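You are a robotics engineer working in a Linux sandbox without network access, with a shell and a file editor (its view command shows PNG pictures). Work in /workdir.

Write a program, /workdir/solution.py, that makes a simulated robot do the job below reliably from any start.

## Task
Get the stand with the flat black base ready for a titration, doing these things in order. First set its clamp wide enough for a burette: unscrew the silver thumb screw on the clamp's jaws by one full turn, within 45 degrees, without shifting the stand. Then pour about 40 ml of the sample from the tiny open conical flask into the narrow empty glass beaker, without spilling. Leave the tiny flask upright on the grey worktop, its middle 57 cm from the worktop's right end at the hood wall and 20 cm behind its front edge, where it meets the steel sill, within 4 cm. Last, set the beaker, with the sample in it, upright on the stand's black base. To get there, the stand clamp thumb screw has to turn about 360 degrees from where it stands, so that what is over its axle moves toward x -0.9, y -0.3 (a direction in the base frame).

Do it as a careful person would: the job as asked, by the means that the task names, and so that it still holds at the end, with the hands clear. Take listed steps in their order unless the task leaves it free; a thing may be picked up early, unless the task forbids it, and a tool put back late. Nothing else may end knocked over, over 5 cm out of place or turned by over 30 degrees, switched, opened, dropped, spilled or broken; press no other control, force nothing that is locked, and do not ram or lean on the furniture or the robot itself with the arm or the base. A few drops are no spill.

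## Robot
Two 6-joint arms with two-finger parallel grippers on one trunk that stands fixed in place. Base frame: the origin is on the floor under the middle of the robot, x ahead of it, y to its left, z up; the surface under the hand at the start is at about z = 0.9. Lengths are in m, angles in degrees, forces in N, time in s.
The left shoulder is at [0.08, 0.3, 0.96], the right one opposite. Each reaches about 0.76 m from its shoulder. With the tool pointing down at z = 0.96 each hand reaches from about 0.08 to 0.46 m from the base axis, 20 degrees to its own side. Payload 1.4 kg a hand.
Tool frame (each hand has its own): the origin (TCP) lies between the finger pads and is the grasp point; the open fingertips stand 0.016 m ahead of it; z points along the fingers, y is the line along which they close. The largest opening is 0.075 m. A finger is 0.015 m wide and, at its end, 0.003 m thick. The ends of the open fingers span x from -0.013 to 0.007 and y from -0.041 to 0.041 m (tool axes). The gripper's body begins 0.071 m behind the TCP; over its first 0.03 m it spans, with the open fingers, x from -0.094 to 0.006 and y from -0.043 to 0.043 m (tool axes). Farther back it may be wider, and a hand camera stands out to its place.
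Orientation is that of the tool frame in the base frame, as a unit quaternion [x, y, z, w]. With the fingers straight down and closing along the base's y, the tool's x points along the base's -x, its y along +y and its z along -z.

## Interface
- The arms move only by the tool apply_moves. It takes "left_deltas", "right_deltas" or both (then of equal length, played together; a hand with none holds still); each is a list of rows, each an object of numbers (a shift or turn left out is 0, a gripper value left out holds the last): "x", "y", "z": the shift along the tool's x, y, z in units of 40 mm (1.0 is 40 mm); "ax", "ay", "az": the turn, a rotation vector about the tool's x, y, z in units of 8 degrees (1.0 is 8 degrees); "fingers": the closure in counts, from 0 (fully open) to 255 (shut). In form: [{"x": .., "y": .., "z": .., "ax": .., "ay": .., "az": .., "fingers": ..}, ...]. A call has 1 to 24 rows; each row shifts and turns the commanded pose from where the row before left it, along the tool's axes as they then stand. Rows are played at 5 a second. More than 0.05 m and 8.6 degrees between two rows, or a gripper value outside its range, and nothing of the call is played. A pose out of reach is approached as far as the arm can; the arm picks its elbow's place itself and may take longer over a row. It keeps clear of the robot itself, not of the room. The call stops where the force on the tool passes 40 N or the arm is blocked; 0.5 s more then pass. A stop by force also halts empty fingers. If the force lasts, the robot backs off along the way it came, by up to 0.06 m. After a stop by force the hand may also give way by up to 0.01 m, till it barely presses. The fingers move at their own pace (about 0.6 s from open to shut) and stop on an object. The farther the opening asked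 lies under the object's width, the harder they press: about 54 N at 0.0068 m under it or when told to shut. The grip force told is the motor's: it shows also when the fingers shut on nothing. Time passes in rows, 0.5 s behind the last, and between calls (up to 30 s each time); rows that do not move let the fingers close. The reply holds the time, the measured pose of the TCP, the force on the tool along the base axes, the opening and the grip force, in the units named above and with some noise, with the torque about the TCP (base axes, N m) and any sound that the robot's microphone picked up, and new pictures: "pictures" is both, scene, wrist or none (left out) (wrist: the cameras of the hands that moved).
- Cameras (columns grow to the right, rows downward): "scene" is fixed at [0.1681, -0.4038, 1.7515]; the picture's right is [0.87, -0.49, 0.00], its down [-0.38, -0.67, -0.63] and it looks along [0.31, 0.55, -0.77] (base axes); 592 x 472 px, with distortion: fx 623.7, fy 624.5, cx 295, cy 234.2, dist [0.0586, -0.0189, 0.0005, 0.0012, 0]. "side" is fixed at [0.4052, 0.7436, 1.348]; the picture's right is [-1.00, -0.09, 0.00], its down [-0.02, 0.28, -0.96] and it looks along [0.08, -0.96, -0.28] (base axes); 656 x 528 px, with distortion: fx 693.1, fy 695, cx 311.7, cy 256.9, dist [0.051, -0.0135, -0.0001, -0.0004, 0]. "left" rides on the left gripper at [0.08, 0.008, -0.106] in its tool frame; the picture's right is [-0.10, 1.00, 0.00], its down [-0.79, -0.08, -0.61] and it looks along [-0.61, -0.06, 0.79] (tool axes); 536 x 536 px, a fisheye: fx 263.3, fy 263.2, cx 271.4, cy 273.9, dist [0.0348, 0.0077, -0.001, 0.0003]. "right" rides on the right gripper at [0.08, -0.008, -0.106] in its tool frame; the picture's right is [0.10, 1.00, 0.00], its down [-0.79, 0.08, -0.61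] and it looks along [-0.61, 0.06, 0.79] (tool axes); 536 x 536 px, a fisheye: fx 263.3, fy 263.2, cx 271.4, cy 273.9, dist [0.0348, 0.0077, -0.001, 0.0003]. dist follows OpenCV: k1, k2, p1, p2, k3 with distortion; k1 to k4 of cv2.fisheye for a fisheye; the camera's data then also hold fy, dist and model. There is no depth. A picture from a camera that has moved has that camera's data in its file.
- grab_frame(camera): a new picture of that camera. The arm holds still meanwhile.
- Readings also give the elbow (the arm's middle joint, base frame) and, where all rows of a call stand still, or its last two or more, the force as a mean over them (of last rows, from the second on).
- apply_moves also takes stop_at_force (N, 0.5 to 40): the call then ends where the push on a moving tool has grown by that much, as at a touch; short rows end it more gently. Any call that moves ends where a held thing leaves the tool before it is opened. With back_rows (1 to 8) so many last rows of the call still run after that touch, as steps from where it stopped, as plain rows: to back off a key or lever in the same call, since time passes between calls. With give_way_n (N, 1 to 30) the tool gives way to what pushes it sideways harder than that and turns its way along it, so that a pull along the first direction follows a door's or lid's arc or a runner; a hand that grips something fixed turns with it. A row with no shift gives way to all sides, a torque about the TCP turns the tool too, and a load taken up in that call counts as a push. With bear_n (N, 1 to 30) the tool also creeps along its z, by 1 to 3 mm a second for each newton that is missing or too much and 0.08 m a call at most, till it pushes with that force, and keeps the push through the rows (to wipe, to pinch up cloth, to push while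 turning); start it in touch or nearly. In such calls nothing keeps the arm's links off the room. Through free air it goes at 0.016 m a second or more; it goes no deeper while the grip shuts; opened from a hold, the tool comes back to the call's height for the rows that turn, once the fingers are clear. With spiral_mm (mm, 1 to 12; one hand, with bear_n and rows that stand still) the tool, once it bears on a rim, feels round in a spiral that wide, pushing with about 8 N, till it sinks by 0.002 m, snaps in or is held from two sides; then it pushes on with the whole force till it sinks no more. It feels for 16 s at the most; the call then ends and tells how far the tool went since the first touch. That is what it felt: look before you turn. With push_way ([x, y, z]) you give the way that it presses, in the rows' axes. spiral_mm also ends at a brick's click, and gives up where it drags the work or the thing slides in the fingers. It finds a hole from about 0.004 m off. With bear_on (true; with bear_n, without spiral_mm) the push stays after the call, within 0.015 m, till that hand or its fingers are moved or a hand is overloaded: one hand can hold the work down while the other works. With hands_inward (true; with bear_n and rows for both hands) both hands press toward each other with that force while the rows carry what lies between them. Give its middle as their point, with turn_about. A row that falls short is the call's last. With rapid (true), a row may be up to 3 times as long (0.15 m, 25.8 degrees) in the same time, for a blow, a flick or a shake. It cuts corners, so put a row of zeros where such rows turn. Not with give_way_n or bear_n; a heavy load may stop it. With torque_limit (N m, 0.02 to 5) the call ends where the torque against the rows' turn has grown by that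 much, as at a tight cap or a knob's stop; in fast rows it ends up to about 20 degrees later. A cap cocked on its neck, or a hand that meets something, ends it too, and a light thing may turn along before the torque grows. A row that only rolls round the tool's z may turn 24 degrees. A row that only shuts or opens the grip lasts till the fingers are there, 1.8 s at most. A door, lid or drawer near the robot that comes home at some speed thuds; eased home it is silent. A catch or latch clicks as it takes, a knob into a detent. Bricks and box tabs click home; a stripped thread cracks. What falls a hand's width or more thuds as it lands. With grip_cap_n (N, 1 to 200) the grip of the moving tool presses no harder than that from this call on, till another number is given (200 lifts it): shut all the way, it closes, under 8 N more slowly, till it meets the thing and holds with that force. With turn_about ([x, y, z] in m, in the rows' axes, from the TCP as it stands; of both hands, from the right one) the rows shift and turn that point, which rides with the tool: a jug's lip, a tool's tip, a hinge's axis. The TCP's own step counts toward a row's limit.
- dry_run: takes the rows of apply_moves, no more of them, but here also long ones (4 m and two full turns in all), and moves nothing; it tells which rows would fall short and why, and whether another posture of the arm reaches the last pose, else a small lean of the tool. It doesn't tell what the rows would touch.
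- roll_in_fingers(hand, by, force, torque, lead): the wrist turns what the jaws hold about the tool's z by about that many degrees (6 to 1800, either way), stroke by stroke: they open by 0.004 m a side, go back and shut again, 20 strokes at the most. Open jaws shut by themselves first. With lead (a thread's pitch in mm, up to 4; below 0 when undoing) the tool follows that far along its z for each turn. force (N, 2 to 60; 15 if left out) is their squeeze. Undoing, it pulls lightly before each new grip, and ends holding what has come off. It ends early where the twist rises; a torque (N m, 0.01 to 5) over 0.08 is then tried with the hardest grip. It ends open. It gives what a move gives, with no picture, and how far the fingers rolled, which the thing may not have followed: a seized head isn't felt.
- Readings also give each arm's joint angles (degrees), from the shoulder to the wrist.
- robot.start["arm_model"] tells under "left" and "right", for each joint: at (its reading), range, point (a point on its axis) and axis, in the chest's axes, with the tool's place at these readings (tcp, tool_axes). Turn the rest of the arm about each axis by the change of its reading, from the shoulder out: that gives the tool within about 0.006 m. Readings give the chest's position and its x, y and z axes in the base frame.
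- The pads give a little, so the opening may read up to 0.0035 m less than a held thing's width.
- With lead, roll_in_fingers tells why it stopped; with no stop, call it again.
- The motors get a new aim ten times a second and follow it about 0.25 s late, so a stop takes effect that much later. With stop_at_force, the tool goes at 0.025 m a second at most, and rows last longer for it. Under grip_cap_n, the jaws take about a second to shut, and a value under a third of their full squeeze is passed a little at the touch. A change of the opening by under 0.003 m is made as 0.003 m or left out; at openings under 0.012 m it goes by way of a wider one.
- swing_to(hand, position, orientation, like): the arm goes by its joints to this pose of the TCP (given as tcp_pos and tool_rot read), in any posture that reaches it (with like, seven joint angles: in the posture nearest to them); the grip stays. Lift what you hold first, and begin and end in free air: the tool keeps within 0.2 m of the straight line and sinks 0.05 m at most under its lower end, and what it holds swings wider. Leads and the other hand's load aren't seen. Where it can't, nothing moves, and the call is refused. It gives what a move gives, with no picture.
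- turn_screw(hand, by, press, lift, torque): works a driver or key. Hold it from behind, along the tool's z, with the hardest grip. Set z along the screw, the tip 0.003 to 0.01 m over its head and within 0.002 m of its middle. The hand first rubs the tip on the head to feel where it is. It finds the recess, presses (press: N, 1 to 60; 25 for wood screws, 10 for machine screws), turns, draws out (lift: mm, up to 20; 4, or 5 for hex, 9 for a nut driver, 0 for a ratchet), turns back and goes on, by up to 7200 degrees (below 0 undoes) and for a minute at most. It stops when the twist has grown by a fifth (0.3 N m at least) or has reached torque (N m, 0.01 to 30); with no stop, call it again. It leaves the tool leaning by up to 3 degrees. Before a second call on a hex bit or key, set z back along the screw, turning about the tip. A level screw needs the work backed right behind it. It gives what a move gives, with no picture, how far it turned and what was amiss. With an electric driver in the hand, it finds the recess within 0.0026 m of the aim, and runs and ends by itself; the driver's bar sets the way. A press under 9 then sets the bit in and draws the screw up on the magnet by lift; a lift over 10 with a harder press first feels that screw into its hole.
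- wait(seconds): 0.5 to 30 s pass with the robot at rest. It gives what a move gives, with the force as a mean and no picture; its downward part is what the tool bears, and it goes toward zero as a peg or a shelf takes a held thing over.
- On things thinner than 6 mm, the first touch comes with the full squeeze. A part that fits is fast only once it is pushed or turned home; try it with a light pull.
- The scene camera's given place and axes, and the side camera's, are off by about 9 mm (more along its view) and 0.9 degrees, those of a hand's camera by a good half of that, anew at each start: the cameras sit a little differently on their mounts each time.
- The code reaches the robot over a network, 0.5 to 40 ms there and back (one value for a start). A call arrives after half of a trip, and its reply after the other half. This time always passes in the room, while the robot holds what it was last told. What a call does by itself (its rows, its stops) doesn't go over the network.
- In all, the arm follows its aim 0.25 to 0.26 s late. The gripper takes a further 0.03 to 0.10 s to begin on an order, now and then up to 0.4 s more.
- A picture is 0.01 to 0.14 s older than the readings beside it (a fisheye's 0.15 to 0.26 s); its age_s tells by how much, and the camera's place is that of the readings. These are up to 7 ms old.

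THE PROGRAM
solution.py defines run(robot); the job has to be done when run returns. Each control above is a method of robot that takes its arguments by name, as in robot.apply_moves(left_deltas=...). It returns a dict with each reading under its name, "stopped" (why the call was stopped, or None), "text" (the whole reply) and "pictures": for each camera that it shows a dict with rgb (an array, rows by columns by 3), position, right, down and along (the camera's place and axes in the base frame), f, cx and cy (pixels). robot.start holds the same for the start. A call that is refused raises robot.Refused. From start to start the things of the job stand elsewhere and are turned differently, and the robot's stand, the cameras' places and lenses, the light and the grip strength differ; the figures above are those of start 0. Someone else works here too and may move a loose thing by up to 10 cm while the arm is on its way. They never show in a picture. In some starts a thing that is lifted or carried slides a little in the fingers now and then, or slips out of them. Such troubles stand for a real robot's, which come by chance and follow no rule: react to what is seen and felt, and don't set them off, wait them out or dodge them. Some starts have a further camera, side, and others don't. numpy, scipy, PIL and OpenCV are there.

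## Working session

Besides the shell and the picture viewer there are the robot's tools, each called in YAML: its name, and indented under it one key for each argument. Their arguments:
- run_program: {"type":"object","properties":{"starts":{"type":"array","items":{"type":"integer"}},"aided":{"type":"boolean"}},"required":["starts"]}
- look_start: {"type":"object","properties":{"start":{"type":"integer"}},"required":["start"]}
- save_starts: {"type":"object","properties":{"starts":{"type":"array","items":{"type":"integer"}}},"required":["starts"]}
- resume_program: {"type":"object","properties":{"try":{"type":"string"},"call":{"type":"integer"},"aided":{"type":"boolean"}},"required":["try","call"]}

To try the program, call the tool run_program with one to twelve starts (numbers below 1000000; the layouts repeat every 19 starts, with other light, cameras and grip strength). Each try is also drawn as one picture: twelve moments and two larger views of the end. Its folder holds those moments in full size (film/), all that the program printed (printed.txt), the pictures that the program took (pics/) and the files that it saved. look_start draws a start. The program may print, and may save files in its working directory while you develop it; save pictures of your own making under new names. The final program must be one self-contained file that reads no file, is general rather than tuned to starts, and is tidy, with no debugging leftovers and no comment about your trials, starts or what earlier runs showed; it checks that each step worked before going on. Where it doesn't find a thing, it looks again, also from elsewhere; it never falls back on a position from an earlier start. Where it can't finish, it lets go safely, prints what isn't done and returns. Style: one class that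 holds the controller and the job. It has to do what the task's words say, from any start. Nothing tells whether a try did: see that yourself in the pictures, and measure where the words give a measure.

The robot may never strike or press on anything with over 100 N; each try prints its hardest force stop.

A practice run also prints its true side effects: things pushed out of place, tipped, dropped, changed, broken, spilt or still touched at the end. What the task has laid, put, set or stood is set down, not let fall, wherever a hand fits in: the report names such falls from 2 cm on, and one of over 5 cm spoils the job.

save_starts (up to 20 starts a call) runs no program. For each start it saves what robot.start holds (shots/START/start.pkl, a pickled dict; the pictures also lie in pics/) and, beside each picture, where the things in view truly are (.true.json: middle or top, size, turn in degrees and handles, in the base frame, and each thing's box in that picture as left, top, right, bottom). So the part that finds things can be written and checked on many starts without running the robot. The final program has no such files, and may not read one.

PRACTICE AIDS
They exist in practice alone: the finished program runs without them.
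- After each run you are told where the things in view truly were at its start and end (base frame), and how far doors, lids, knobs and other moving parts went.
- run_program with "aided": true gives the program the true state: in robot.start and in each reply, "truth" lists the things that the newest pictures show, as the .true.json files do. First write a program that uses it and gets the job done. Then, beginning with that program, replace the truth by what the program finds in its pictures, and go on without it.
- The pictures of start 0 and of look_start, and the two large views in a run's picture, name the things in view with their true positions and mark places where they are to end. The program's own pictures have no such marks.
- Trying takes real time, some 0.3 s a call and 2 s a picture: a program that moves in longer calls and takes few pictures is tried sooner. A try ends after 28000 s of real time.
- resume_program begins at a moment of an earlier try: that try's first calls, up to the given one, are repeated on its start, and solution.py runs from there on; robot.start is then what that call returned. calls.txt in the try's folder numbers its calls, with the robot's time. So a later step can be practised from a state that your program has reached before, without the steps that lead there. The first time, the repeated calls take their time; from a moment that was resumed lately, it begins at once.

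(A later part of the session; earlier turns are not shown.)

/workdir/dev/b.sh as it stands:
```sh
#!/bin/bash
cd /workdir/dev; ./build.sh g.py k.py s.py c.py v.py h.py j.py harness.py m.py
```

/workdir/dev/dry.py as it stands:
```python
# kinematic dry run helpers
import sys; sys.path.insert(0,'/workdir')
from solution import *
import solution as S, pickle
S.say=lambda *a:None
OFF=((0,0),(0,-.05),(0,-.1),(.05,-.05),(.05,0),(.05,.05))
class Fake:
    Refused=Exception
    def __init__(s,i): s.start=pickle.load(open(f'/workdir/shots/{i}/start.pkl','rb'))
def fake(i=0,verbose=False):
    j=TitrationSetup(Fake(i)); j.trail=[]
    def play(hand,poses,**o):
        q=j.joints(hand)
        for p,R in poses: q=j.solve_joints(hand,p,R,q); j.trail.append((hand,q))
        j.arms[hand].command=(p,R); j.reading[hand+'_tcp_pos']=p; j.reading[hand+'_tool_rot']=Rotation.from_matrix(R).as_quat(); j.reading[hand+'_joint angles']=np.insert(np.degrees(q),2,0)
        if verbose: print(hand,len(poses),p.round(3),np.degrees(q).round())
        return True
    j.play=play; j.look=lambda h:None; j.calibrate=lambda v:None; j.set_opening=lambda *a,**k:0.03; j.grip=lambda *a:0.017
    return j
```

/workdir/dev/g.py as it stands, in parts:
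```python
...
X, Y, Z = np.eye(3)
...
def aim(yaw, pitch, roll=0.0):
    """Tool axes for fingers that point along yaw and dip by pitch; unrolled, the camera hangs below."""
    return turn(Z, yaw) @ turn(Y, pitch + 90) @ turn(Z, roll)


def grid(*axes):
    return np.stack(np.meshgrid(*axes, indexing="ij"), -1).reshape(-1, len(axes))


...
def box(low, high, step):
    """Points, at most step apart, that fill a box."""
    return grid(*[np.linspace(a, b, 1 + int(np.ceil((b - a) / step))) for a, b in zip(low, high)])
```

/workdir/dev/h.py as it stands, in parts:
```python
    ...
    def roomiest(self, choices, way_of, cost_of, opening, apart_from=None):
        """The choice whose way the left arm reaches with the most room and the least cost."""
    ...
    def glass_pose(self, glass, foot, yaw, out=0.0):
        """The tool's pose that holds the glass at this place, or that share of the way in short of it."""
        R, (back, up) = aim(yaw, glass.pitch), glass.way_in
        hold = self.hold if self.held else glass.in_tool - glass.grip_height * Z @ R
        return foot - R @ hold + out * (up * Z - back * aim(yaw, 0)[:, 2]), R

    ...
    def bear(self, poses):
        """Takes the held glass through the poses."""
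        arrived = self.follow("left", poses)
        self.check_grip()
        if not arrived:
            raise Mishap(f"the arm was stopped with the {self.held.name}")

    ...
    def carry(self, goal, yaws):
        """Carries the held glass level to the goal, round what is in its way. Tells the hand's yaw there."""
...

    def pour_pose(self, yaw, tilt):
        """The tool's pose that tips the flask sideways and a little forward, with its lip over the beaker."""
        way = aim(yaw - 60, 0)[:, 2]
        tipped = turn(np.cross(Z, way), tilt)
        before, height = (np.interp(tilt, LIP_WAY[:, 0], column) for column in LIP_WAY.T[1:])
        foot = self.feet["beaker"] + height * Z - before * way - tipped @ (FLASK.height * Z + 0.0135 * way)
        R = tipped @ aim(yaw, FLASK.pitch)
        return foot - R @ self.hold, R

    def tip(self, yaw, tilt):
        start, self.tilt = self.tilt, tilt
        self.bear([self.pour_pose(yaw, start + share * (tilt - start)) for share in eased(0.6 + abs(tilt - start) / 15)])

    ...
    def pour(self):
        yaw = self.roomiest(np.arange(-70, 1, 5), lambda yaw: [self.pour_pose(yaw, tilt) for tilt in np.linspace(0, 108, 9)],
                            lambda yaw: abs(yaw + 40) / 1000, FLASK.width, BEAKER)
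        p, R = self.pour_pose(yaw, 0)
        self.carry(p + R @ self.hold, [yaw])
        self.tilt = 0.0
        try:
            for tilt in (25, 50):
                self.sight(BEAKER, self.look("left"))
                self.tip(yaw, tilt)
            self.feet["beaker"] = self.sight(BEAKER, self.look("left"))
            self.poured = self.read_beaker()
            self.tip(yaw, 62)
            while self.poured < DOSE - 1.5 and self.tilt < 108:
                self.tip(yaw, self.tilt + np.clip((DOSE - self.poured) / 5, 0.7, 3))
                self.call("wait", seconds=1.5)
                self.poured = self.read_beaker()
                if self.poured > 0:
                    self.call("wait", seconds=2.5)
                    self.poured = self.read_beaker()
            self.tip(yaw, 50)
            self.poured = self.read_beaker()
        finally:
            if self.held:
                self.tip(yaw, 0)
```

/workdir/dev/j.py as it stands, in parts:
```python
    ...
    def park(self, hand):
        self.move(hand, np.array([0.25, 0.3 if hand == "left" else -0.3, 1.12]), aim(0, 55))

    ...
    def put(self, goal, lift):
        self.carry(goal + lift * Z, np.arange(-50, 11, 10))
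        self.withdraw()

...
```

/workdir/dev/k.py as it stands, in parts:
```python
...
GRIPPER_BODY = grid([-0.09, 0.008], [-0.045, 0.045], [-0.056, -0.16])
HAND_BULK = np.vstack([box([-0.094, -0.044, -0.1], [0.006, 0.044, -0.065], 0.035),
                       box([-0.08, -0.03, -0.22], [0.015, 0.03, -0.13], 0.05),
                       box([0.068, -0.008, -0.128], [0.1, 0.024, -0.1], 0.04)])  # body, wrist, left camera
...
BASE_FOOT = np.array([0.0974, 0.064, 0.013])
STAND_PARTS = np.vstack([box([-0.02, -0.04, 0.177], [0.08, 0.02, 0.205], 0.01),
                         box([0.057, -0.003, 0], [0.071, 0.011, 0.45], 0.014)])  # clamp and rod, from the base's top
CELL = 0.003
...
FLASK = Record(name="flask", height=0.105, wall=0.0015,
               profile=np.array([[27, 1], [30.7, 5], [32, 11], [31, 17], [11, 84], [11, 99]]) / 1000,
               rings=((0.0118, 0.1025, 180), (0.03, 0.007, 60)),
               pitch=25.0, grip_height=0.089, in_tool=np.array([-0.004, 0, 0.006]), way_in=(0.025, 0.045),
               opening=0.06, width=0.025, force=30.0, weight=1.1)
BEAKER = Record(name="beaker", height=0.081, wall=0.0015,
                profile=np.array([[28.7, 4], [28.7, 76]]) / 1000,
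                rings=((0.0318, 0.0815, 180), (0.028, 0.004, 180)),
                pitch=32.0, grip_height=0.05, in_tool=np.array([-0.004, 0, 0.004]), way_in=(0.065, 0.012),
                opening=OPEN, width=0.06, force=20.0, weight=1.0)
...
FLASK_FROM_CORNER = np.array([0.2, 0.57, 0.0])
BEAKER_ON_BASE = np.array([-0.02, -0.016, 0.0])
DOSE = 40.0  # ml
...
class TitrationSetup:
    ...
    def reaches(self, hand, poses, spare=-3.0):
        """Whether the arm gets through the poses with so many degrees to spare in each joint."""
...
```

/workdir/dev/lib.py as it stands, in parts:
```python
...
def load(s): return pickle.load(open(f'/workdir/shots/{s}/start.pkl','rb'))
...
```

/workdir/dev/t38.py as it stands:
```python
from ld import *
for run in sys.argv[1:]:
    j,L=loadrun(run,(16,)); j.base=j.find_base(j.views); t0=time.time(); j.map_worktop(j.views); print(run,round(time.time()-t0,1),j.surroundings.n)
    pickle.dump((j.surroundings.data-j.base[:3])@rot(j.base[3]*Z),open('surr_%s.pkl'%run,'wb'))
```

```bash
cd /workdir/dev; export OMP_NUM_THREADS=1; python3 - <<'E'
s=open('k.py').read()
s=s.replace('''np.vstack([box([-0.02, -0.04, 0.177], [0.08, 0.02, 0.205], 0.01),
                         box([0.057, -0.003, 0], [0.071, 0.011, 0.45], 0.014)])  # clamp and rod, from the base's top''','''np.vstack([box([-0.02, -0.04, 0.179], [0.04, -0.005, 0.203], 0.01), box([0.04, -0.03, 0.17], [0.09, 0.025, 0.21], 0.01),
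                         box([0.057, -0.003, 0], [0.071, 0.011, 0.45], 0.014)])  # jaws, boss and rod, from the base's top''')
s=s.replace("box([-0.094, -0.044, -0.1], [0.006, 0.044, -0.065], 0.035)","box([-0.094, -0.043, -0.101], [0.006, 0.043, -0.071], 0.035)")
s=s.replace("pitch=32.0, grip_height=0.05","pitch=30.0, grip_height=0.049").replace("BEAKER_ON_BASE = np.array([-0.02, -0.016, 0.0])","BEAKER_ON_BASE = np.array([-0.026, -0.016, 0.0])")
open('k.py','w').write(s)
E
./b.sh; python3 t38.py 016 | grep -v ^base; cat > t41.py <<'E'
from dry import *
SU=pickle.load(open('surr_016.pkl','rb')); j=fake(0); j.park('left'); base=np.array([0.524,-0.164,0.918]); T=spatial.KDTree(SU+base)
j.hold=FLASK.in_tool-FLASK.grip_height*Z@aim(0,FLASK.pitch); j.feet['beaker']=np.array([0.507,-0.033,0.9])
for w in(-50,-40,-35):
  print(w,j.reaches('left',[j.pour_pose(w,t) for t in np.linspace(0,108,9)],12))
  for t in(0,13,27,40,54,80):
    p,R=j.pour_pose(w,t); P=p+HAND_BULK@R.T; d,i=T.query(P); k=d.argmin(); print('  ',t,d.min().round(3),HAND_BULK[k].round(3),(P[k]+[0,0.1,0]).round(3))
E
python3 t41.py
```

```text
corner -0.11999999999999983 -0.3979999999999997 1.0
016 0.7 95016
-50 True
   0 0.002 [ 0.1    0.024 -0.1  ] [0.465 0.27  0.967]
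   13 0.005 [ 0.1   -0.008 -0.128] [0.421 0.262 0.999]
   27 0.007 [ 0.1    0.024 -0.1  ] [0.459 0.255 1.018]
   40 0.013 [ 0.1    0.024 -0.1  ] [0.454 0.24  1.04 ]
   54 0.039 [ 0.1    0.024 -0.1  ] [0.447 0.221 1.062]
   80 0.074 [-0.094  0.043 -0.071] [ 0.476 -0.001  1.088]
-40 True
   0 0.002 [ 0.068  0.024 -0.1  ] [0.44  0.251 0.996]
   13 0.005 [ 0.1    0.024 -0.1  ] [0.429 0.255 0.991]
   27 0.009 [ 0.1    0.024 -0.1  ] [0.427 0.244 1.018]
   40 0.033 [ 0.1    0.024 -0.1  ] [0.424 0.228 1.04 ]
   54 0.059 [ 0.1    0.024 -0.1  ] [0.421 0.208 1.062]
   80 0.066 [-0.094  0.043 -0.071] [ 0.488 -0.006  1.088]
-35 False
   0 0.002 [ 0.068  0.024 -0.1  ] [0.425 0.244 0.996]
   13 0.006 [ 0.1    0.024 -0.1  ] [0.413 0.248 0.991]
   27 0.022 [ 0.1    0.024 -0.1  ] [0.412 0.236 1.018]
   40 0.044 [ 0.1    0.024 -0.1  ] [0.411 0.22  1.04 ]
   54 0.072 [ 0.1    0.024 -0.1  ] [0.409 0.2   1.062]
   80 0.063 [-0.094  0.043 -0.071] [ 0.494 -0.007  1.088]
```

```bash
cd /workdir/dev; export OMP_NUM_THREADS=1; python3 - <<'E'
s=open('h.py').read()
s=s.replace('''    def pour_pose(self, yaw, tilt):
        """The tool's pose that tips the flask sideways and a little forward, with its lip over the beaker."""
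''','''    def pour_pose(self, yaws, tilt):
        """The tool's pose that tips the flask sideways and a little forward, with its lip over the beaker.

        The hand keeps the first of the yaws while its camera hangs low, and then swings to the second."""
        yaw = np.interp(tilt, (25, 62), yaws)
''')
s=s.replace("def tip(self, yaw, tilt):","def tip(self, yaws, tilt):").replace("self.bear([self.pour_pose(yaw, start","self.bear([self.pour_pose(yaws, start")
s=s.replace('''        yaw = self.roomiest(np.arange(-70, 1, 5), lambda yaw: [self.pour_pose(yaw, tilt) for tilt in np.linspace(0, 108, 9)],
                            lambda yaw: abs(yaw + 40) / 1000, FLASK.width, BEAKER)
        p, R = self.pour_pose(yaw, 0)
        self.carry(p + R @ self.hold, [yaw])
''','''        yaws = self.roomiest(grid(np.arange(-70, 21, 10), np.arange(-70, -9, 5)),
                             lambda yaws: [self.pour_pose(yaws, tilt) for tilt in np.linspace(0, 108, 10)],
                             lambda yaws: abs(yaws[0] + 25) / 1000 + abs(yaws[1] + 45) / 1000, FLASK.width, BEAKER)
        p, R = self.pour_pose(yaws, 0)
        self.carry(p + R @ self.hold, yaws[:1])
''')
s=s.replace("self.tip(yaw,","self.tip(yaws,")
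open('h.py','w').write(s)
s=open('j.py').read()
s=s.replace('''        self.carry(goal + lift * Z, np.arange(-50, 11, 10))
''','''        yaws = [yaw for yaw in range(-60, 11, 10) if self.reaches("left", [self.glass_pose(self.held, goal + 0.09 * Z, yaw, 1.0)], 8)]
        self.carry(goal + lift * Z, yaws)
''')
open('j.py','w').write(s)
E
./b.sh; python3 t39.py plain; python3 t39.py 38
```

```text
0 [0.46 0.15] [0.45 0.06] V3 -20:23 [-30 -45]:40 [-30  0  0  0.]:24 [-20  0  0  0.]:21 V3 -20:38 [-20  0  0  0.]:20 m 1.0 4
1 [0.46 0.15] [0.44 0.06] V3 -20:23 [-30 -45]:40 [-30  0  0  0.]:24 [-20  0  0  0.]:21 V2 -20:40 [-20  0  0  0.]:21 m 1.0 3
2 [0.46 0.16] [0.43 0.06] V3 -10:25 [-30 -45]:40 [-30  0  0  0.]:24 [-20  0  0  0.]:23 V3 -20:38 [-20  0  0  0.]:20 m 1.0 4
3 [0.52 0.15] [0.45 0.06] V3 -15:21 [-30 -45]:40 [-30  0  0  0.]:24 [-20  0  0  0.]:21 V3 -20:36 [-20  0  0  0.]:21 m 1.0 4
4 [0.48 0.15] [0.47 0.06] V2 -15:25 [-30 -45]:38 [-30  0  0  0.]:24 [-20  0  0  0.]:19 V2 -20:37 [-20  0  0  0.]:21 m 1.0 4
5 [0.46 0.15] [0.45 0.07] V3 -25:18 [-30 -45]:40 [-30  -0.05  0.05  0 ]:24 [-20  0  0  0.]:20 V3 -20:40 [-20  0  0  0.]:21 m 1.0 4
6 [0.53 0.16] [0.44 0.08] V2 0:22 [-20 -45]:35 [-20  0  0  0.]:22 [-20  -0.05  0.05  0 ]:23 V3 -20:40 [-20  0  0  0.]:21 m 1.0 4
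7 [0.49 0.16] [0.5  0.06] V3 -5:26 [-20 -45]:40 [-20  0  0  0.]:24 [-10   0   0.05  0 ]:26 V3 -20:37 [-20  0  0  0.]:20 m 1.0 4
8 [0.52 0.16] [0.45 0.06] V3 -5:24 [-30 -45]:40 [-30  0  0  0.]:24 [-20  0  0  0.]:20 V2 -20:37 [-20  0  0  0.]:21 m 0.0 4
9 [0.45 0.15] [0.43 0.06] V3 -15:26 [-30 -45]:40 [-30  0  0  0.]:24 [-20  0  0  0.]:22 V3 -20:37 [-20  0  0  0.]:20 m 1.0 4
10 [0.49 0.15] [0.43 0.05] V3 -20:25 [-30 -45]:40 [-30  0  0  0.]:24 [-20  0  0  0.]:22 V2 -20:34 [-20  0  0  0.]:21 m 1.0 3
11 [0.48 0.15] [0.43 0.05] V3 -20:25 [-30 -45]:40 [-30  0  0  0.]:24 [-20  0  0  0.]:23 V3 -20:34 [-20  0  0  0.]:20 m 1.0 4
12 [0.48 0.15] [0.46 0.06] V3 -20:25 [-30 -45]:40 [-30  0  0  0.]:24 [-20  0  0  0.]:20 V2 -20:36 [-20  0  0  0.]:21 m 1.0 4
13 [0.45 0.16] [0.48 0.06] V3 -10:27 [-20 -45]:40 [-20  0  0  0.]:24 [-20  -0.05  0.05  0 ]:25 V3 -20:40 [-20  0  0  0.]:21 m 1.0 4
14 [0.48 0.16] [0.51 0.07] V2 -10:24 [-20 -45]:36 [-20  0  0  0.]:24 [-10   0   0.05  0.5 ]:24 V2 -20:40 [-20  0  0  0.]:21 m 1.0 4
15 [0.53 0.15] [0.43 0.09] V3 -10:21 [-20 -45]:24 [-20   0.05  0   0 ]:21 [-20  -0.05  0.05  0 ]:22 V3 -20:40 [-20  0  0  0.]:20 m 1.0 4
16 [0.5  0.15] [0.5  0.05] V3 -15:25 [-20 -45]:40 [-20  0  0  0.]:24 [-20  -0.05  0.05  0 ]:27 V2 -20:33 [-20  0  0  0.]:21 m 1.0 4
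17 [0.5  0.16] [0.44 0.06] V3 -5:22 [-30 -45]:40 [-30  0  0  0.]:24 [-20  0  0  0.]:21 V3 -20:40 [-20  0  0  0.]:21 m 1.0 4
18 [0.48 0.15] [0.47 0.06] V3 -20:25 [-30 -45]:40 [-30  0  0  0.]:24 [-20  0  0  0.]:20 V3 -20:37 [-20  0  0  0.]:20 m 1.0 4
0 [0.46 0.15] [0.52 0.1 ] V3 -20:23 [ 10 -45]:17 [10  -0.05 0  0 ]:24 [-20   0.15  0.05  0 ]:6 V3 -20:37 [-20  0  0  0.]:21 m 1.0 4
1 [0.53 0.17] [0.44 0.06] V2 15:24 [-30 -45]:40 [-30  0  0  0.]:24 [-20  0  0  0.]:21 V2 -20:40 [-20  0  0  0.]:21 m 1.0 4
2 [0.46 0.16] [0.5  0.05] V3 -10:25 [-20 -45]:40 [-20  0  0  0.]:24 [-20  -0.05  0.05  0 ]:28 V3 -20:32 [-20  0  0  0.]:21 m 1.0 5
3 [0.57 0.13] [0.45 0.06] V3 -20:26 [-30 -45]:40 [-30  0  0  -0.5]:24 [-20  0  0  0.]:21 V3 -20:36 [-20  0  0  0.]:21 m 1.0 5
4 [0.48 0.15] [0.54 0.05] V2 -15:25 [-20 -45]:27 [-20  0  0  0.]:24 [0  0.05 0.05 0.5 ]:14 V2 -5:24 [-20  -0.05  0   0 ]:21 m 1.0 4
5 [0.54 0.11] [0.45 0.07] V3 -20:22 [-30 -45]:40 [-30  -0.05  0.05  0 ]:24 [-20  0  0  0.]:20 V3 -20:40 [-20  0  0  0.]:21 m 1.0 4
6 [0.53 0.16] [0.47 0.04] V2 0:25 [-30 -45]:40 [-30  0  0  0.]:24 [-20  0  0  0.]:22 V2 -20:30 [-20  0  0  0.]:21 m 1.0 4
7 [0.53 0.14] [0.5  0.06] V3 -20:21 [-20 -45]:40 [-20  0  0  0.]:23 [-10   0   0.05  0 ]:26 V3 -20:37 [-20  0  0  0.]:20 m 1.0 4
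8 [0.52 0.16] [0.49 0.03] V2 -5:24 [-30 -45]:39 [-30  0  0  0.]:24 [-20  0  0  0.]:21 V2 -20:29 [-20  0  0  0.]:21 m 1.0 4
9 [0.53 0.13] [0.43 0.06] V3 -20:22 [-30 -45]:40 [-30  0  0  0.]:24 [-20  0  0  0.]:22 V3 -20:37 [-20  0  0  0.]:21 m 1.0 4
10 [0.49 0.15] [0.43 0.1 ] V3 20:18 [-10 -45]:20 [-10   0   0.05  0 ]:16 [-20   0   0.05  0 ]:18 V3 -20:40 [-20  0  0  0.]:21 m 1.0 4
11 [0.54 0.18] [0.43 0.05] V3 20:18 [-30 -45]:40 [-30  0  0  0.]:21 [-20  0  0  0.]:23 V3 -20:34 [-20  0  0  0.]:21 m 1.0 4
12 [0.48 0.15] [0.53 0.06] V2 -20:25 [-20 -45]:25 [-20  0  0  0.]:24 [-20  0.1  0  0 ]:17 V2 -20:23 [-30  0  0  0.]:19 m 1.0 4
13 [0.51 0.16] [0.48 0.06] V3 0:26 [-20 -45]:40 [-20  0  0  0.]:24 [-20  -0.05  0.05  0 ]:25 V3 -20:40 [-20  0  0  0.]:21 m 1.0 4
14 [0.48 0.16] [0.55 0.1 ] V2 -10:24 [ 10 -40]:6 [10  -0.05 0  0 ]:24 FAIL the left hand has no room at the glassware m 1.0 2
15 [0.6  0.13] [0.43 0.09] V3 -15:32 [-20 -45]:24 [-20  0  0  0.]:16 [-20  -0.05  0.05  0 ]:22 V3 -20:40 [-20  0  0  0.]:21 m 1.0 4
16 [0.5  0.15] [0.42 0.1 ] V3 -5:22 [-10 -45]:19 [-10  0.1  0  0 ]:16 [-20   0   0.05  0 ]:19 V3 -20:40 [-20  0  0  0.]:20 m 1.0 4
17 [0.57 0.17] [0.44 0.06] V3 0:12 [-30 -45]:40 [-30  0  0  0.]:16 [-20  0  0  0.]:21 V3 -20:40 [-20  0  0  0.]:21 m 1.0 5
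18 [0.48 0.15] [0.55 0.11] V3 -20:25 [ 20 -25]:5 [20  -0.05 0  0 ]:24 FAIL the left hand has no room at the glassware m 1.0 3
19 [0.51 0.16] [0.45 0.06] V3 -5:23 [-30 -45]:40 [-30  0  0  0.]:24 [-20  0  0  0.]:21 V3 -20:38 [-20  0  0  0.]:20 m 1.0 5
20 [0.46 0.15] [0.49 0.08] V3 -20:18 [-20 -45]:28 [-20  -0.05  0.05  0 ]:24 [-20  -0.05  0.05  0 ]:18 V2 -20:40 [-20  0  0  0.]:21 m 1.0 4
21 [0.5  0.17] [0.43 0.06] V3 0:24 [-30 -45]:40 [-30  0  0  0.]:24 [-20  0  0  0.]:23 V3 -20:38 [-20  0  0  0.]:20 m 1.0 5
22 [0.52 0.15] [0.43 0.11] V3 -15:21 [ 20 -50]:13 [20  0  0.05 0 ]:11 [-30  -0.05  0.1  -0.5 ]:16 V3 -20:40 [-20  0  0  0.]:20 m 1.0 4
23 [0.46 0.19] [0.47 0.06] V3 20:16 [-30 -45]:38 [-30  0  0  0.]:20 [-20  0  0  0.]:19 V2 -20:37 [-20  0  0  0.]:21 m 1.0 4
24 [0.46 0.15] [0.49 0.07] V3 -20:23 [-20 -45]:31 [-20  -0.05  0.05  0 ]:24 [-20   0.05  0   0 ]:16 V3 -20:40 [-20  0  0  0.]:21 m 1.0 5
25 [0.57 0.14] [0.44 0.08] V2 -15:26 [-20 -45]:35 [-20  0  0  0.]:19 [-20  -0.05  0.05  0 ]:23 V3 -20:40 [-20  0  0  0.]:20 m 1.0 4
26 [0.49 0.16] [0.58 0.12] V3 -5:26 FAIL the left hand has no room at the glassware m 1.0 0
27 [0.55 0.11] [0.45 0.06] V2 -20:22 [-30 -45]:40 [-30  -0.05  0.05  0 ]:24 [-20  0  0  0.]:20 V2 -20:37 [-20  0  0  0.]:21 m 1.0 4
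28 [0.45 0.15] [0.51 0.07] V3 -15:26 [-20 -45]:31 [-20  0  0  0.]:24 [-10   0   0.05  0.5 ]:20 V3 -20:40 [-20  0  0  0.]:21 m 1.0 5
29 [0.52 0.18] [0.43 0.05] V3 20:19 [-30 -45]:40 [-30  0  0  0.]:21 [-20  0  0  0.]:22 V2 -20:34 [-20  0  0  0.]:21 m 1.0 4
30 [0.48 0.15] [0.52 0.07] V3 -20:24 [-20 -45]:28 [-20  -0.05  0   0 ]:24 [-10  0.1  0  0 ]:18 V2 -20:39 [-20  0  0  0.]:21 m 1.0 4
31 [0.55 0.08] [0.46 0.06] V2 -20:22 [-30 -45]:40 [-30   0   0.05  0 ]:24 [-20  0  0  0.]:20 V2 -20:36 [-20  0  0  0.]:21 m 1.0 4
32 [0.45 0.16] [0.5 0.1] V3 -15:21 [ 20 -55]:12 [20  0  0.05 0 ]:19 [-30  0  0.1 -0.5]:14 V3 -20:38 [-20  0  0  0.]:21 m 1.0 4
33 [0.52 0.18] [0.51 0.07] V2 20:20 [-20 -45]:36 [-20  0  0  0.]:22 [-10   0   0.05  0.5 ]:24 V2 -20:40 [-20  0  0  0.]:21 m 1.0 4
34 [0.53 0.15] [0.47 0.07] V3 -10:21 [-20 -45]:36 [-20  0  0  0.]:21 [-20  -0.05  0.05  0 ]:22 V3 -20:40 [-20  0  0  0.]:20 m 1.0 4
35 [0.43 0.18] [0.5  0.05] V3 5:19 [-20 -45]:40 [-20  0  0  0.]:24 [-20  -0.05  0.05  0 ]:27 V2 -20:33 [-20  0  0  0.]:21 m 1.0 4
36 [0.5  0.16] [0.48 0.08] V3 -10:17 [-20 -45]:27 [-20   0.05  0   0 ]:23 [-20  -0.05  0.05  0 ]:18 V3 -20:40 [-20  0  0  0.]:20 m 1.0 4
37 [0.51 0.17] [0.47 0.06] V3 5:24 [-30 -45]:40 [-30  0  0  0.]:24 [-20  0  0  0.]:20 V3 -20:37 [-20  0  0  0.]:21 m 1.0 4
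```

run_program:
  starts: [17,33,53,29]
  aided: true

```text
start 17: the program crashed; ended at 54 s after 36 calls; force stops 0; side effects: none; picture: runs/017_start17/film.png
truly, at the start (base frame, m): stand clamp thumb screw middle [0.557, -0.092, 1.11], turned to 0.0 degrees (shut 0.0, open 720.0); tiny conical flask middle [0.5, 0.162, 0.953], turned 173.0 degrees; narrow beaker middle [0.442, 0.062, 0.941], turned -109.0 degrees; hood worktop middle [0.725, 0.905, 0.885], turned -90.0 degrees; retort stand base top [0.517, -0.087, 0.919], turned -90.0 degrees; spare hose middle [0.427, -0.26, 0.892]; pliers middle [0.471, -0.341, 0.907], turned 173.0 degrees; pliers handle middle [0.457, -0.368, 0.907], turned to -0.0 degrees (shut 0.0, open 24.0); funnel adaptor middle [0.58, -0.329, 1.059], turned -90.0 degrees; filter flask middle [0.58, -0.321, 0.975], turned -90.0 degrees; funnel clamp middle [0.58, -0.366, 1.09], turned -90.0 degrees; white wipe middle [0.492, -0.436, 0.901], its own corners [[0.436, -0.409, 0.901], [0.439, -0.409, 0.902], [0.548, -0.412, 0.902], [0.545, -0.412, 0.901]], 55% lying open; filter funnel middle [0.58, -0.322, 1.167], turned -62.0 degrees; pump plug middle [0.291, -0.505, 0.985], turned -117.0 degrees; spout cap middle [0.615, -0.414, 1.032], turned -172.0 degrees; cold water valve middle [0.28, -0.501, 1.135], turned to 180.0 degrees (shut 0.0, open 180.0)
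truly, at the end (base frame, m): stand clamp thumb screw middle [0.557, -0.092, 1.11], turned to 0.0 degrees (shut 0.0, open 720.0); tiny conical flask middle [0.5, 0.162, 0.953], turned 173.0 degrees; narrow beaker middle [0.442, 0.062, 0.941], turned -109.0 degrees; hood worktop middle [0.725, 0.905, 0.885], turned -90.0 degrees; retort stand base top [0.517, -0.087, 0.919], turned -90.0 degrees; cold water valve middle [0.28, -0.501, 1.135], turned to 180.0 degrees (shut 0.0, open 180.0); air valve middle [0.28, -0.501, 1.209], turned to -0.0 degrees (shut 0.0, open 180.0); heat knob middle [0.429, 0.335, 0.966], turned to 0.0 degrees (shut 0.0, open 270.0); stir knob middle [0.429, 0.24, 0.966], turned to 90.0 degrees (shut 0.0, open 270.0); pump plug middle [0.291, -0.505, 0.985], turned -117.0 degrees; nitrogen valve middle [0.28, -0.501, 1.279], turned to -0.0 degrees (shut 0.0, open 180.0); spare hose middle [0.427, -0.26, 0.892]; pliers middle [0.471, -0.341, 0.907], turned 173.0 degrees; pliers handle middle [0.457, -0.368, 0.907], turned to -0.0 degrees (shut 0.0, open 24.0); large flask middle [0.548, 0.29, 1.101], turned -104.0 degrees; thermometer middle [0.548, 0.286, 1.166], turned -135.0 degrees
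truly, parts that move: stand clamp thumb screw turns from 0 (shut) to 720 (open) degrees: 0 at the start, 0 to 0 on the way, 0 at the end; pliers handle turns from 0 (shut) to 24 (open) degrees: -0 at the start, -0 to -0 on the way, -0 at the end; cold water valve turns from 0 (shut) to 180 (open) degrees: 180 at the start, 180 to 180 on the way, 180 at the end; air valve turns from 0 (shut) to 180 (open) degrees: -0 at the start, -0 to -0 on the way, -0 at the end; stir knob turns from 0 (shut) to 270 (open) degrees: 90 at the start, 90 to 90 on the way, 90 at the end; heat knob turns from 0 (shut) to 270 (open) degrees: 0 at the start, 0 to 0 on the way, 0 at the end; stand clamp jaw turns from 0 (shut) to 55 (open) degrees: 0.1 at the start, 0.1 to 0.1 on the way, 0.1 at the end; hotplate power switch turns from -11 (shut) to 11 (open) degrees: 11 at the start, 11 to 11 on the way, 11 at the end
Traceback (most recent call last):
  File "solution.py", line 1105, in run
    TitrationSetup(Rec(robot)).work()
    ~~~~~~~~~~~~~~~~~~~~~~~~~~~~~~~^^
  File "solution.py", line 1075, in work
    self.feet = {glass.name: self.find_glass(glass, self.views[:8], foot + 0.1 * Y, 0.23)[0] for glass in (FLASK, BEAKER)}
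                             ~~~~~~~~~~~~~~~^^^^^^^^^^^^^^^^^^^^^^^^^^^^^^^^^^^^^^^^^^^^^
  File "solution.py", line 787, in find_glass
    places, scores = self.glass_scores(glass, views, centres, grid(span(0.009, 0.003), span(0.009, 0.003), [0]), 1.2)
                     ~~~~~~~~~~~~~~~~~^^^^^^^^^^^^^^^^^^^^^^^^^^^^^^^^^^^^^^^^^^^^^^^^^^^^^^^^^^^^^^^^^^^^^^^^^^^^^^^
  File "solution.py", line 782, in glass_scores
    return (centres[:, None] + shifts).reglass(-1, 3), scores.ravel()
           ^^^^^^^^^^^^^^^^^^^^^^^^^^^^^^^^^^^
AttributeError: 'numpy.ndarray' object has no attribute 'reglass'

start 33: the program crashed; ended at 55 s after 36 calls; force stops 0; side effects: none; picture: runs/017_start33/film.png
truly, at the start (base frame, m): stand clamp thumb screw middle [0.557, -0.192, 1.11], turned to 0.0 degrees (shut 0.0, open 720.0); tiny conical flask middle [0.48, 0.057, 0.953], turned 92.0 degrees; narrow beaker middle [0.507, -0.033, 0.941], turned -87.0 degrees; hood worktop middle [0.725, 0.805, 0.885], turned -90.0 degrees; retort stand base top [0.517, -0.187, 0.919], turned -90.0 degrees; heat knob middle [0.429, 0.235, 0.966], turned to 0.0 degrees (shut 0.0, open 270.0); pump plug middle [0.291, -0.605, 0.985], turned -117.0 degrees; cold water valve middle [0.28, -0.601, 1.135], turned to 180.0 degrees (shut 0.0, open 180.0); stir knob middle [0.429, 0.14, 0.966], turned to 90.0 degrees (shut 0.0, open 270.0); air valve middle [0.28, -0.601, 1.209], turned to -0.0 degrees (shut 0.0, open 180.0); pliers handle middle [0.457, -0.468, 0.907], turned to -0.0 degrees (shut 0.0, open 24.0); spare hose middle [0.427, -0.36, 0.892]; hotplate stirrer middle [0.513, 0.188, 1.15], turned -90.0 degrees; pliers middle [0.471, -0.441, 0.907], turned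 173.0 degrees; large flask middle [0.548, 0.19, 1.101], turned -104.0 degrees; nitrogen valve middle [0.28, -0.601, 1.279], turned to -0.0 degrees (shut 0.0, open 180.0)
truly, at the end (base frame, m): stand clamp thumb screw middle [0.557, -0.192, 1.11], turned to 0.0 degrees (shut 0.0, open 720.0); tiny conical flask middle [0.48, 0.057, 0.953], turned 92.0 degrees; narrow beaker middle [0.507, -0.033, 0.941], turned -87.0 degrees; hood worktop middle [0.725, 0.805, 0.885], turned -90.0 degrees; retort stand base top [0.517, -0.187, 0.919], turned -90.0 degrees; heat knob middle [0.429, 0.235, 0.966], turned to 0.0 degrees (shut 0.0, open 270.0); spare hose middle [0.427, -0.36, 0.892]; stir knob middle [0.429, 0.14, 0.966], turned to 90.0 degrees (shut 0.0, open 270.0); cold water valve middle [0.28, -0.601, 1.135], turned to 180.0 degrees (shut 0.0, open 180.0); stand clamp jaw middle [0.527, -0.174, 1.109], turned to 0.1 degrees (shut 0.0, open 55.0); air valve middle [0.28, -0.601, 1.209], turned to -0.0 degrees (shut 0.0, open 180.0); thermometer middle [0.548, 0.186, 1.166], turned -135.0 degrees; large flask middle [0.548, 0.19, 1.101], turned -104.0 degrees; pliers middle [0.471, -0.441, 0.907], turned 173.0 degrees; pump plug middle [0.291, -0.605, 0.985], turned -117.0 degrees; pliers handle middle [0.457, -0.468, 0.907], turned to -0.0 degrees (shut 0.0, open 24.0)
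truly, parts that move: stand clamp thumb screw turns from 0 (shut) to 720 (open) degrees: 0 at the start, 0 to 0 on the way, 0 at the end; heat knob turns from 0 (shut) to 270 (open) degrees: 0 at the start, 0 to 0 on the way, 0 at the end; cold water valve turns from 0 (shut) to 180 (open) degrees: 180 at the start, 180 to 180 on the way, 180 at the end; stir knob turns from 0 (shut) to 270 (open) degrees: 90 at the start, 90 to 90 on the way, 90 at the end; air valve turns from 0 (shut) to 180 (open) degrees: -0 at the start, -0 to -0 on the way, -0 at the end; pliers handle turns from 0 (shut) to 24 (open) degrees: -0 at the start, -0 to -0 on the way, -0 at the end; nitrogen valve turns from 0 (shut) to 180 (open) degrees: -0 at the start, -0 to -0 on the way, -0 at the end; stand clamp jaw turns from 0 (shut) to 55 (open) degrees: 0.1 at the start, 0.1 to 0.1 on the way, 0.1 at the end
Traceback (most recent call last):
  File "solution.py", line 1105, in run
    TitrationSetup(Rec(robot)).work()
    ~~~~~~~~~~~~~~~~~~~~~~~~~~~~~~~^^
  File "solution.py", line 1075, in work
    self.feet = {glass.name: self.find_glass(glass, self.views[:8], foot + 0.1 * Y, 0.23)[0] for glass in (FLASK, BEAKER)}
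                             ~~~~~~~~~~~~~~~^^^^^^^^^^^^^^^^^^^^^^^^^^^^^^^^^^^^^^^^^^^^^
  File "solution.py", line 787, in find_glass
    places, scores = self.glass_scores(glass, views, centres, grid(span(0.009, 0.003), span(0.009, 0.003), [0]), 1.2)
                     ~~~~~~~~~~~~~~~~~^^^^^^^^^^^^^^^^^^^^^^^^^^^^^^^^^^^^^^^^^^^^^^^^^^^^^^^^^^^^^^^^^^^^^^^^^^^^^^^
  File "solution.py", line 782, in glass_scores
    return (centres[:, None] + shifts).reglass(-1, 3), scores.ravel()
           ^^^^^^^^^^^^^^^^^^^^^^^^^^^^^^^^^^^
AttributeError: 'numpy.ndarray' object has no attribute 'reglass'

start 53: the program crashed; ended at 54 s after 36 calls; force stops 0; side effects: none; picture: runs/017_start53/film.png
truly, at the start (base frame, m): stand clamp thumb screw middle [0.557, -0.092, 1.11], turned to 0.0 degrees (shut 0.0, open 720.0); tiny conical flask middle [0.531, 0.153, 0.953], turned 106.0 degrees; narrow beaker middle [0.433, 0.092, 0.941], turned 78.0 degrees; hood worktop middle [0.725, 0.905, 0.885], turned -90.0 degrees; retort stand base top [0.517, -0.087, 0.919], turned -90.0 degrees; heat knob middle [0.429, 0.335, 0.966], turned to 0.0 degrees (shut 0.0, open 270.0); pliers middle [0.471, -0.341, 0.907], turned 173.0 degrees; spare hose middle [0.427, -0.26, 0.892]; stir knob middle [0.429, 0.24, 0.966], turned to 90.0 degrees (shut 0.0, open 270.0); pliers handle middle [0.457, -0.368, 0.907], turned to -0.0 degrees (shut 0.0, open 24.0); funnel adaptor middle [0.58, -0.329, 1.059], turned -90.0 degrees; filter flask middle [0.58, -0.321, 0.975], turned -90.0 degrees; funnel clamp middle [0.58, -0.366, 1.09], turned -90.0 degrees; white wipe middle [0.492, -0.436, 0.901], its own corners [[0.436, -0.409, 0.901], [0.439, -0.409, 0.902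], [0.548, -0.412, 0.902], [0.545, -0.412, 0.901]], 55% lying open; filter funnel middle [0.58, -0.322, 1.167], turned -62.0 degrees; hotplate stirrer middle [0.513, 0.288, 1.15], turned -90.0 degrees
truly, at the end (base frame, m): stand clamp thumb screw middle [0.557, -0.092, 1.11], turned to 0.0 degrees (shut 0.0, open 720.0); tiny conical flask middle [0.531, 0.153, 0.953], turned 106.0 degrees; narrow beaker middle [0.433, 0.092, 0.941], turned 78.0 degrees; hood worktop middle [0.725, 0.905, 0.885], turned -90.0 degrees; retort stand base top [0.517, -0.087, 0.919], turned -90.0 degrees; cold water valve middle [0.28, -0.501, 1.135], turned to 180.0 degrees (shut 0.0, open 180.0); air valve middle [0.28, -0.501, 1.209], turned to -0.0 degrees (shut 0.0, open 180.0); pump plug middle [0.291, -0.505, 0.985], turned -117.0 degrees; heat knob middle [0.429, 0.335, 0.966], turned to 0.0 degrees (shut 0.0, open 270.0); stir knob middle [0.429, 0.24, 0.966], turned to 90.0 degrees (shut 0.0, open 270.0); nitrogen valve middle [0.28, -0.501, 1.279], turned to -0.0 degrees (shut 0.0, open 180.0); spare hose middle [0.427, -0.26, 0.892]; pliers middle [0.471, -0.341, 0.907], turned 173.0 degrees; pliers handle middle [0.457, -0.368, 0.907], turned to -0.0 degrees (shut 0.0, open 24.0); thermometer middle [0.548, 0.286, 1.166], turned -135.0 degrees; large flask middle [0.548, 0.29, 1.101], turned -104.0 degrees
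truly, parts that move: stand clamp thumb screw turns from 0 (shut) to 720 (open) degrees: 0 at the start, 0 to 0 on the way, 0 at the end; heat knob turns from 0 (shut) to 270 (open) degrees: 0 at the start, 0 to 0 on the way, 0 at the end; stir knob turns from 0 (shut) to 270 (open) degrees: 90 at the start, 90 to 90 on the way, 90 at the end; pliers handle turns from 0 (shut) to 24 (open) degrees: -0 at the start, -0 to -0 on the way, -0 at the end; cold water valve turns from 0 (shut) to 180 (open) degrees: 180 at the start, 180 to 180 on the way, 180 at the end; air valve turns from 0 (shut) to 180 (open) degrees: -0 at the start, -0 to -0 on the way, -0 at the end; stand clamp jaw turns from 0 (shut) to 55 (open) degrees: 0.1 at the start, 0.1 to 0.1 on the way, 0.1 at the end; hotplate power switch turns from -11 (shut) to 11 (open) degrees: 11 at the start, 11 to 11 on the way, 11 at the end
Traceback (most recent call last):
  File "solution.py", line 1105, in run
    TitrationSetup(Rec(robot)).work()
    ~~~~~~~~~~~~~~~~~~~~~~~~~~~~~~~^^
  File "solution.py", line 1075, in work
    self.feet = {glass.name: self.find_glass(glass, self.views[:8], foot + 0.1 * Y, 0.23)[0] for glass in (FLASK, BEAKER)}
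                             ~~~~~~~~~~~~~~~^^^^^^^^^^^^^^^^^^^^^^^^^^^^^^^^^^^^^^^^^^^^^
  File "solution.py", line 787, in find_glass
    places, scores = self.glass_scores(glass, views, centres, grid(span(0.009, 0.003), span(0.009, 0.003), [0]), 1.2)
                     ~~~~~~~~~~~~~~~~~^^^^^^^^^^^^^^^^^^^^^^^^^^^^^^^^^^^^^^^^^^^^^^^^^^^^^^^^^^^^^^^^^^^^^^^^^^^^^^^
  File "solution.py", line 782, in glass_scores
    return (centres[:, None] + shifts).reglass(-1, 3), scores.ravel()
           ^^^^^^^^^^^^^^^^^^^^^^^^^^^^^^^^^^^
AttributeError: 'numpy.ndarray' object has no attribute 'reglass'

start 29: the program crashed; ended at 55 s after 36 calls; force stops 0; side effects: none; picture: runs/017_start29/film.png
truly, at the start (base frame, m): stand clamp thumb screw middle [0.607, -0.142, 1.11], turned to 0.0 degrees (shut 0.0, open 720.0); tiny conical flask middle [0.542, 0.096, 0.953], turned 89.0 degrees; narrow beaker middle [0.48, 0.0, 0.941], turned -90.0 degrees; hood worktop middle [0.775, 0.855, 0.885], turned -90.0 degrees; retort stand base top [0.567, -0.137, 0.919], turned -90.0 degrees; spare hose middle [0.477, -0.312, 0.892]; heat knob middle [0.479, 0.285, 0.966], turned to 0.0 degrees (shut 0.0, open 270.0); stir knob middle [0.479, 0.19, 0.966], turned to 90.0 degrees (shut 0.0, open 270.0); pliers middle [0.521, -0.391, 0.907], turned 173.0 degrees; pliers handle middle [0.507, -0.418, 0.907], turned to -0.0 degrees (shut 0.0, open 24.0); hotplate stirrer middle [0.563, 0.238, 1.15], turned -90.0 degrees; pump plug middle [0.341, -0.555, 0.985], turned -117.0 degrees; hotplate power switch middle [0.549, 0.158, 0.929], turned to 11.0 degrees (shut -11.0, open 11.0); white wipe middle [0.542, -0.486, 0.901], its own corners [[0.486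, -0.459, 0.901], [0.489, -0.459, 0.902], [0.598, -0.462, 0.902], [0.595, -0.462, 0.901]], 55% lying open; filter flask middle [0.63, -0.371, 0.975], turned -90.0 degrees; retort stand middle [0.579, -0.115, 1.21], turned -90.0 degrees
truly, at the end (base frame, m): stand clamp thumb screw middle [0.607, -0.142, 1.11], turned to 0.0 degrees (shut 0.0, open 720.0); tiny conical flask middle [0.542, 0.096, 0.953], turned 89.0 degrees; narrow beaker middle [0.48, 0.0, 0.941], turned -90.0 degrees; hood worktop middle [0.775, 0.855, 0.885], turned -90.0 degrees; retort stand base top [0.567, -0.137, 0.919], turned -90.0 degrees; cold water valve middle [0.33, -0.551, 1.135], turned to 180.0 degrees (shut 0.0, open 180.0); air valve middle [0.33, -0.551, 1.209], turned to -0.0 degrees (shut 0.0, open 180.0); heat knob middle [0.479, 0.285, 0.966], turned to 0.0 degrees (shut 0.0, open 270.0); stir knob middle [0.479, 0.19, 0.966], turned to 90.0 degrees (shut 0.0, open 270.0); nitrogen valve middle [0.33, -0.551, 1.279], turned to -0.0 degrees (shut 0.0, open 180.0); pump plug middle [0.341, -0.555, 0.985], turned -117.0 degrees; spare hose middle [0.477, -0.312, 0.892]; pliers middle [0.521, -0.391, 0.907], turned 173.0 degrees; pliers handle middle [0.507, -0.418, 0.907], turned to -0.0 degrees (shut 0.0, open 24.0); large flask middle [0.598, 0.24, 1.101], turned -104.0 degrees; thermometer middle [0.598, 0.236, 1.166], turned -135.0 degrees
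truly, parts that move: stand clamp thumb screw turns from 0 (shut) to 720 (open) degrees: 0 at the start, 0 to 0 on the way, 0 at the end; heat knob turns from 0 (shut) to 270 (open) degrees: 0 at the start, 0 to 0 on the way, 0 at the end; stir knob turns from 0 (shut) to 270 (open) degrees: 90 at the start, 90 to 90 on the way, 90 at the end; pliers handle turns from 0 (shut) to 24 (open) degrees: -0 at the start, -0 to -0 on the way, -0 at the end; hotplate power switch turns from -11 (shut) to 11 (open) degrees: 11 at the start, 11 to 11 on the way, 11 at the end; cold water valve turns from 0 (shut) to 180 (open) degrees: 180 at the start, 180 to 180 on the way, 180 at the end; air valve turns from 0 (shut) to 180 (open) degrees: -0 at the start, -0 to -0 on the way, -0 at the end; nitrogen valve turns from 0 (shut) to 180 (open) degrees: -0 at the start, -0 to -0 on the way, -0 at the end
Traceback (most recent call last):
  File "solution.py", line 1105, in run
    TitrationSetup(Rec(robot)).work()
    ~~~~~~~~~~~~~~~~~~~~~~~~~~~~~~~^^
  File "solution.py", line 1075, in work
    self.feet = {glass.name: self.find_glass(glass, self.views[:8], foot + 0.1 * Y, 0.23)[0] for glass in (FLASK, BEAKER)}
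                             ~~~~~~~~~~~~~~~^^^^^^^^^^^^^^^^^^^^^^^^^^^^^^^^^^^^^^^^^^^^^
  File "solution.py", line 787, in find_glass
    places, scores = self.glass_scores(glass, views, centres, grid(span(0.009, 0.003), span(0.009, 0.003), [0]), 1.2)
                     ~~~~~~~~~~~~~~~~~^^^^^^^^^^^^^^^^^^^^^^^^^^^^^^^^^^^^^^^^^^^^^^^^^^^^^^^^^^^^^^^^^^^^^^^^^^^^^^^
  File "solution.py", line 782, in glass_scores
    return (centres[:, None] + shifts).reglass(-1, 3), scores.ravel()
           ^^^^^^^^^^^^^^^^^^^^^^^^^^^^^^^^^^^
AttributeError: 'numpy.ndarray' object has no attribute 'reglass'
```

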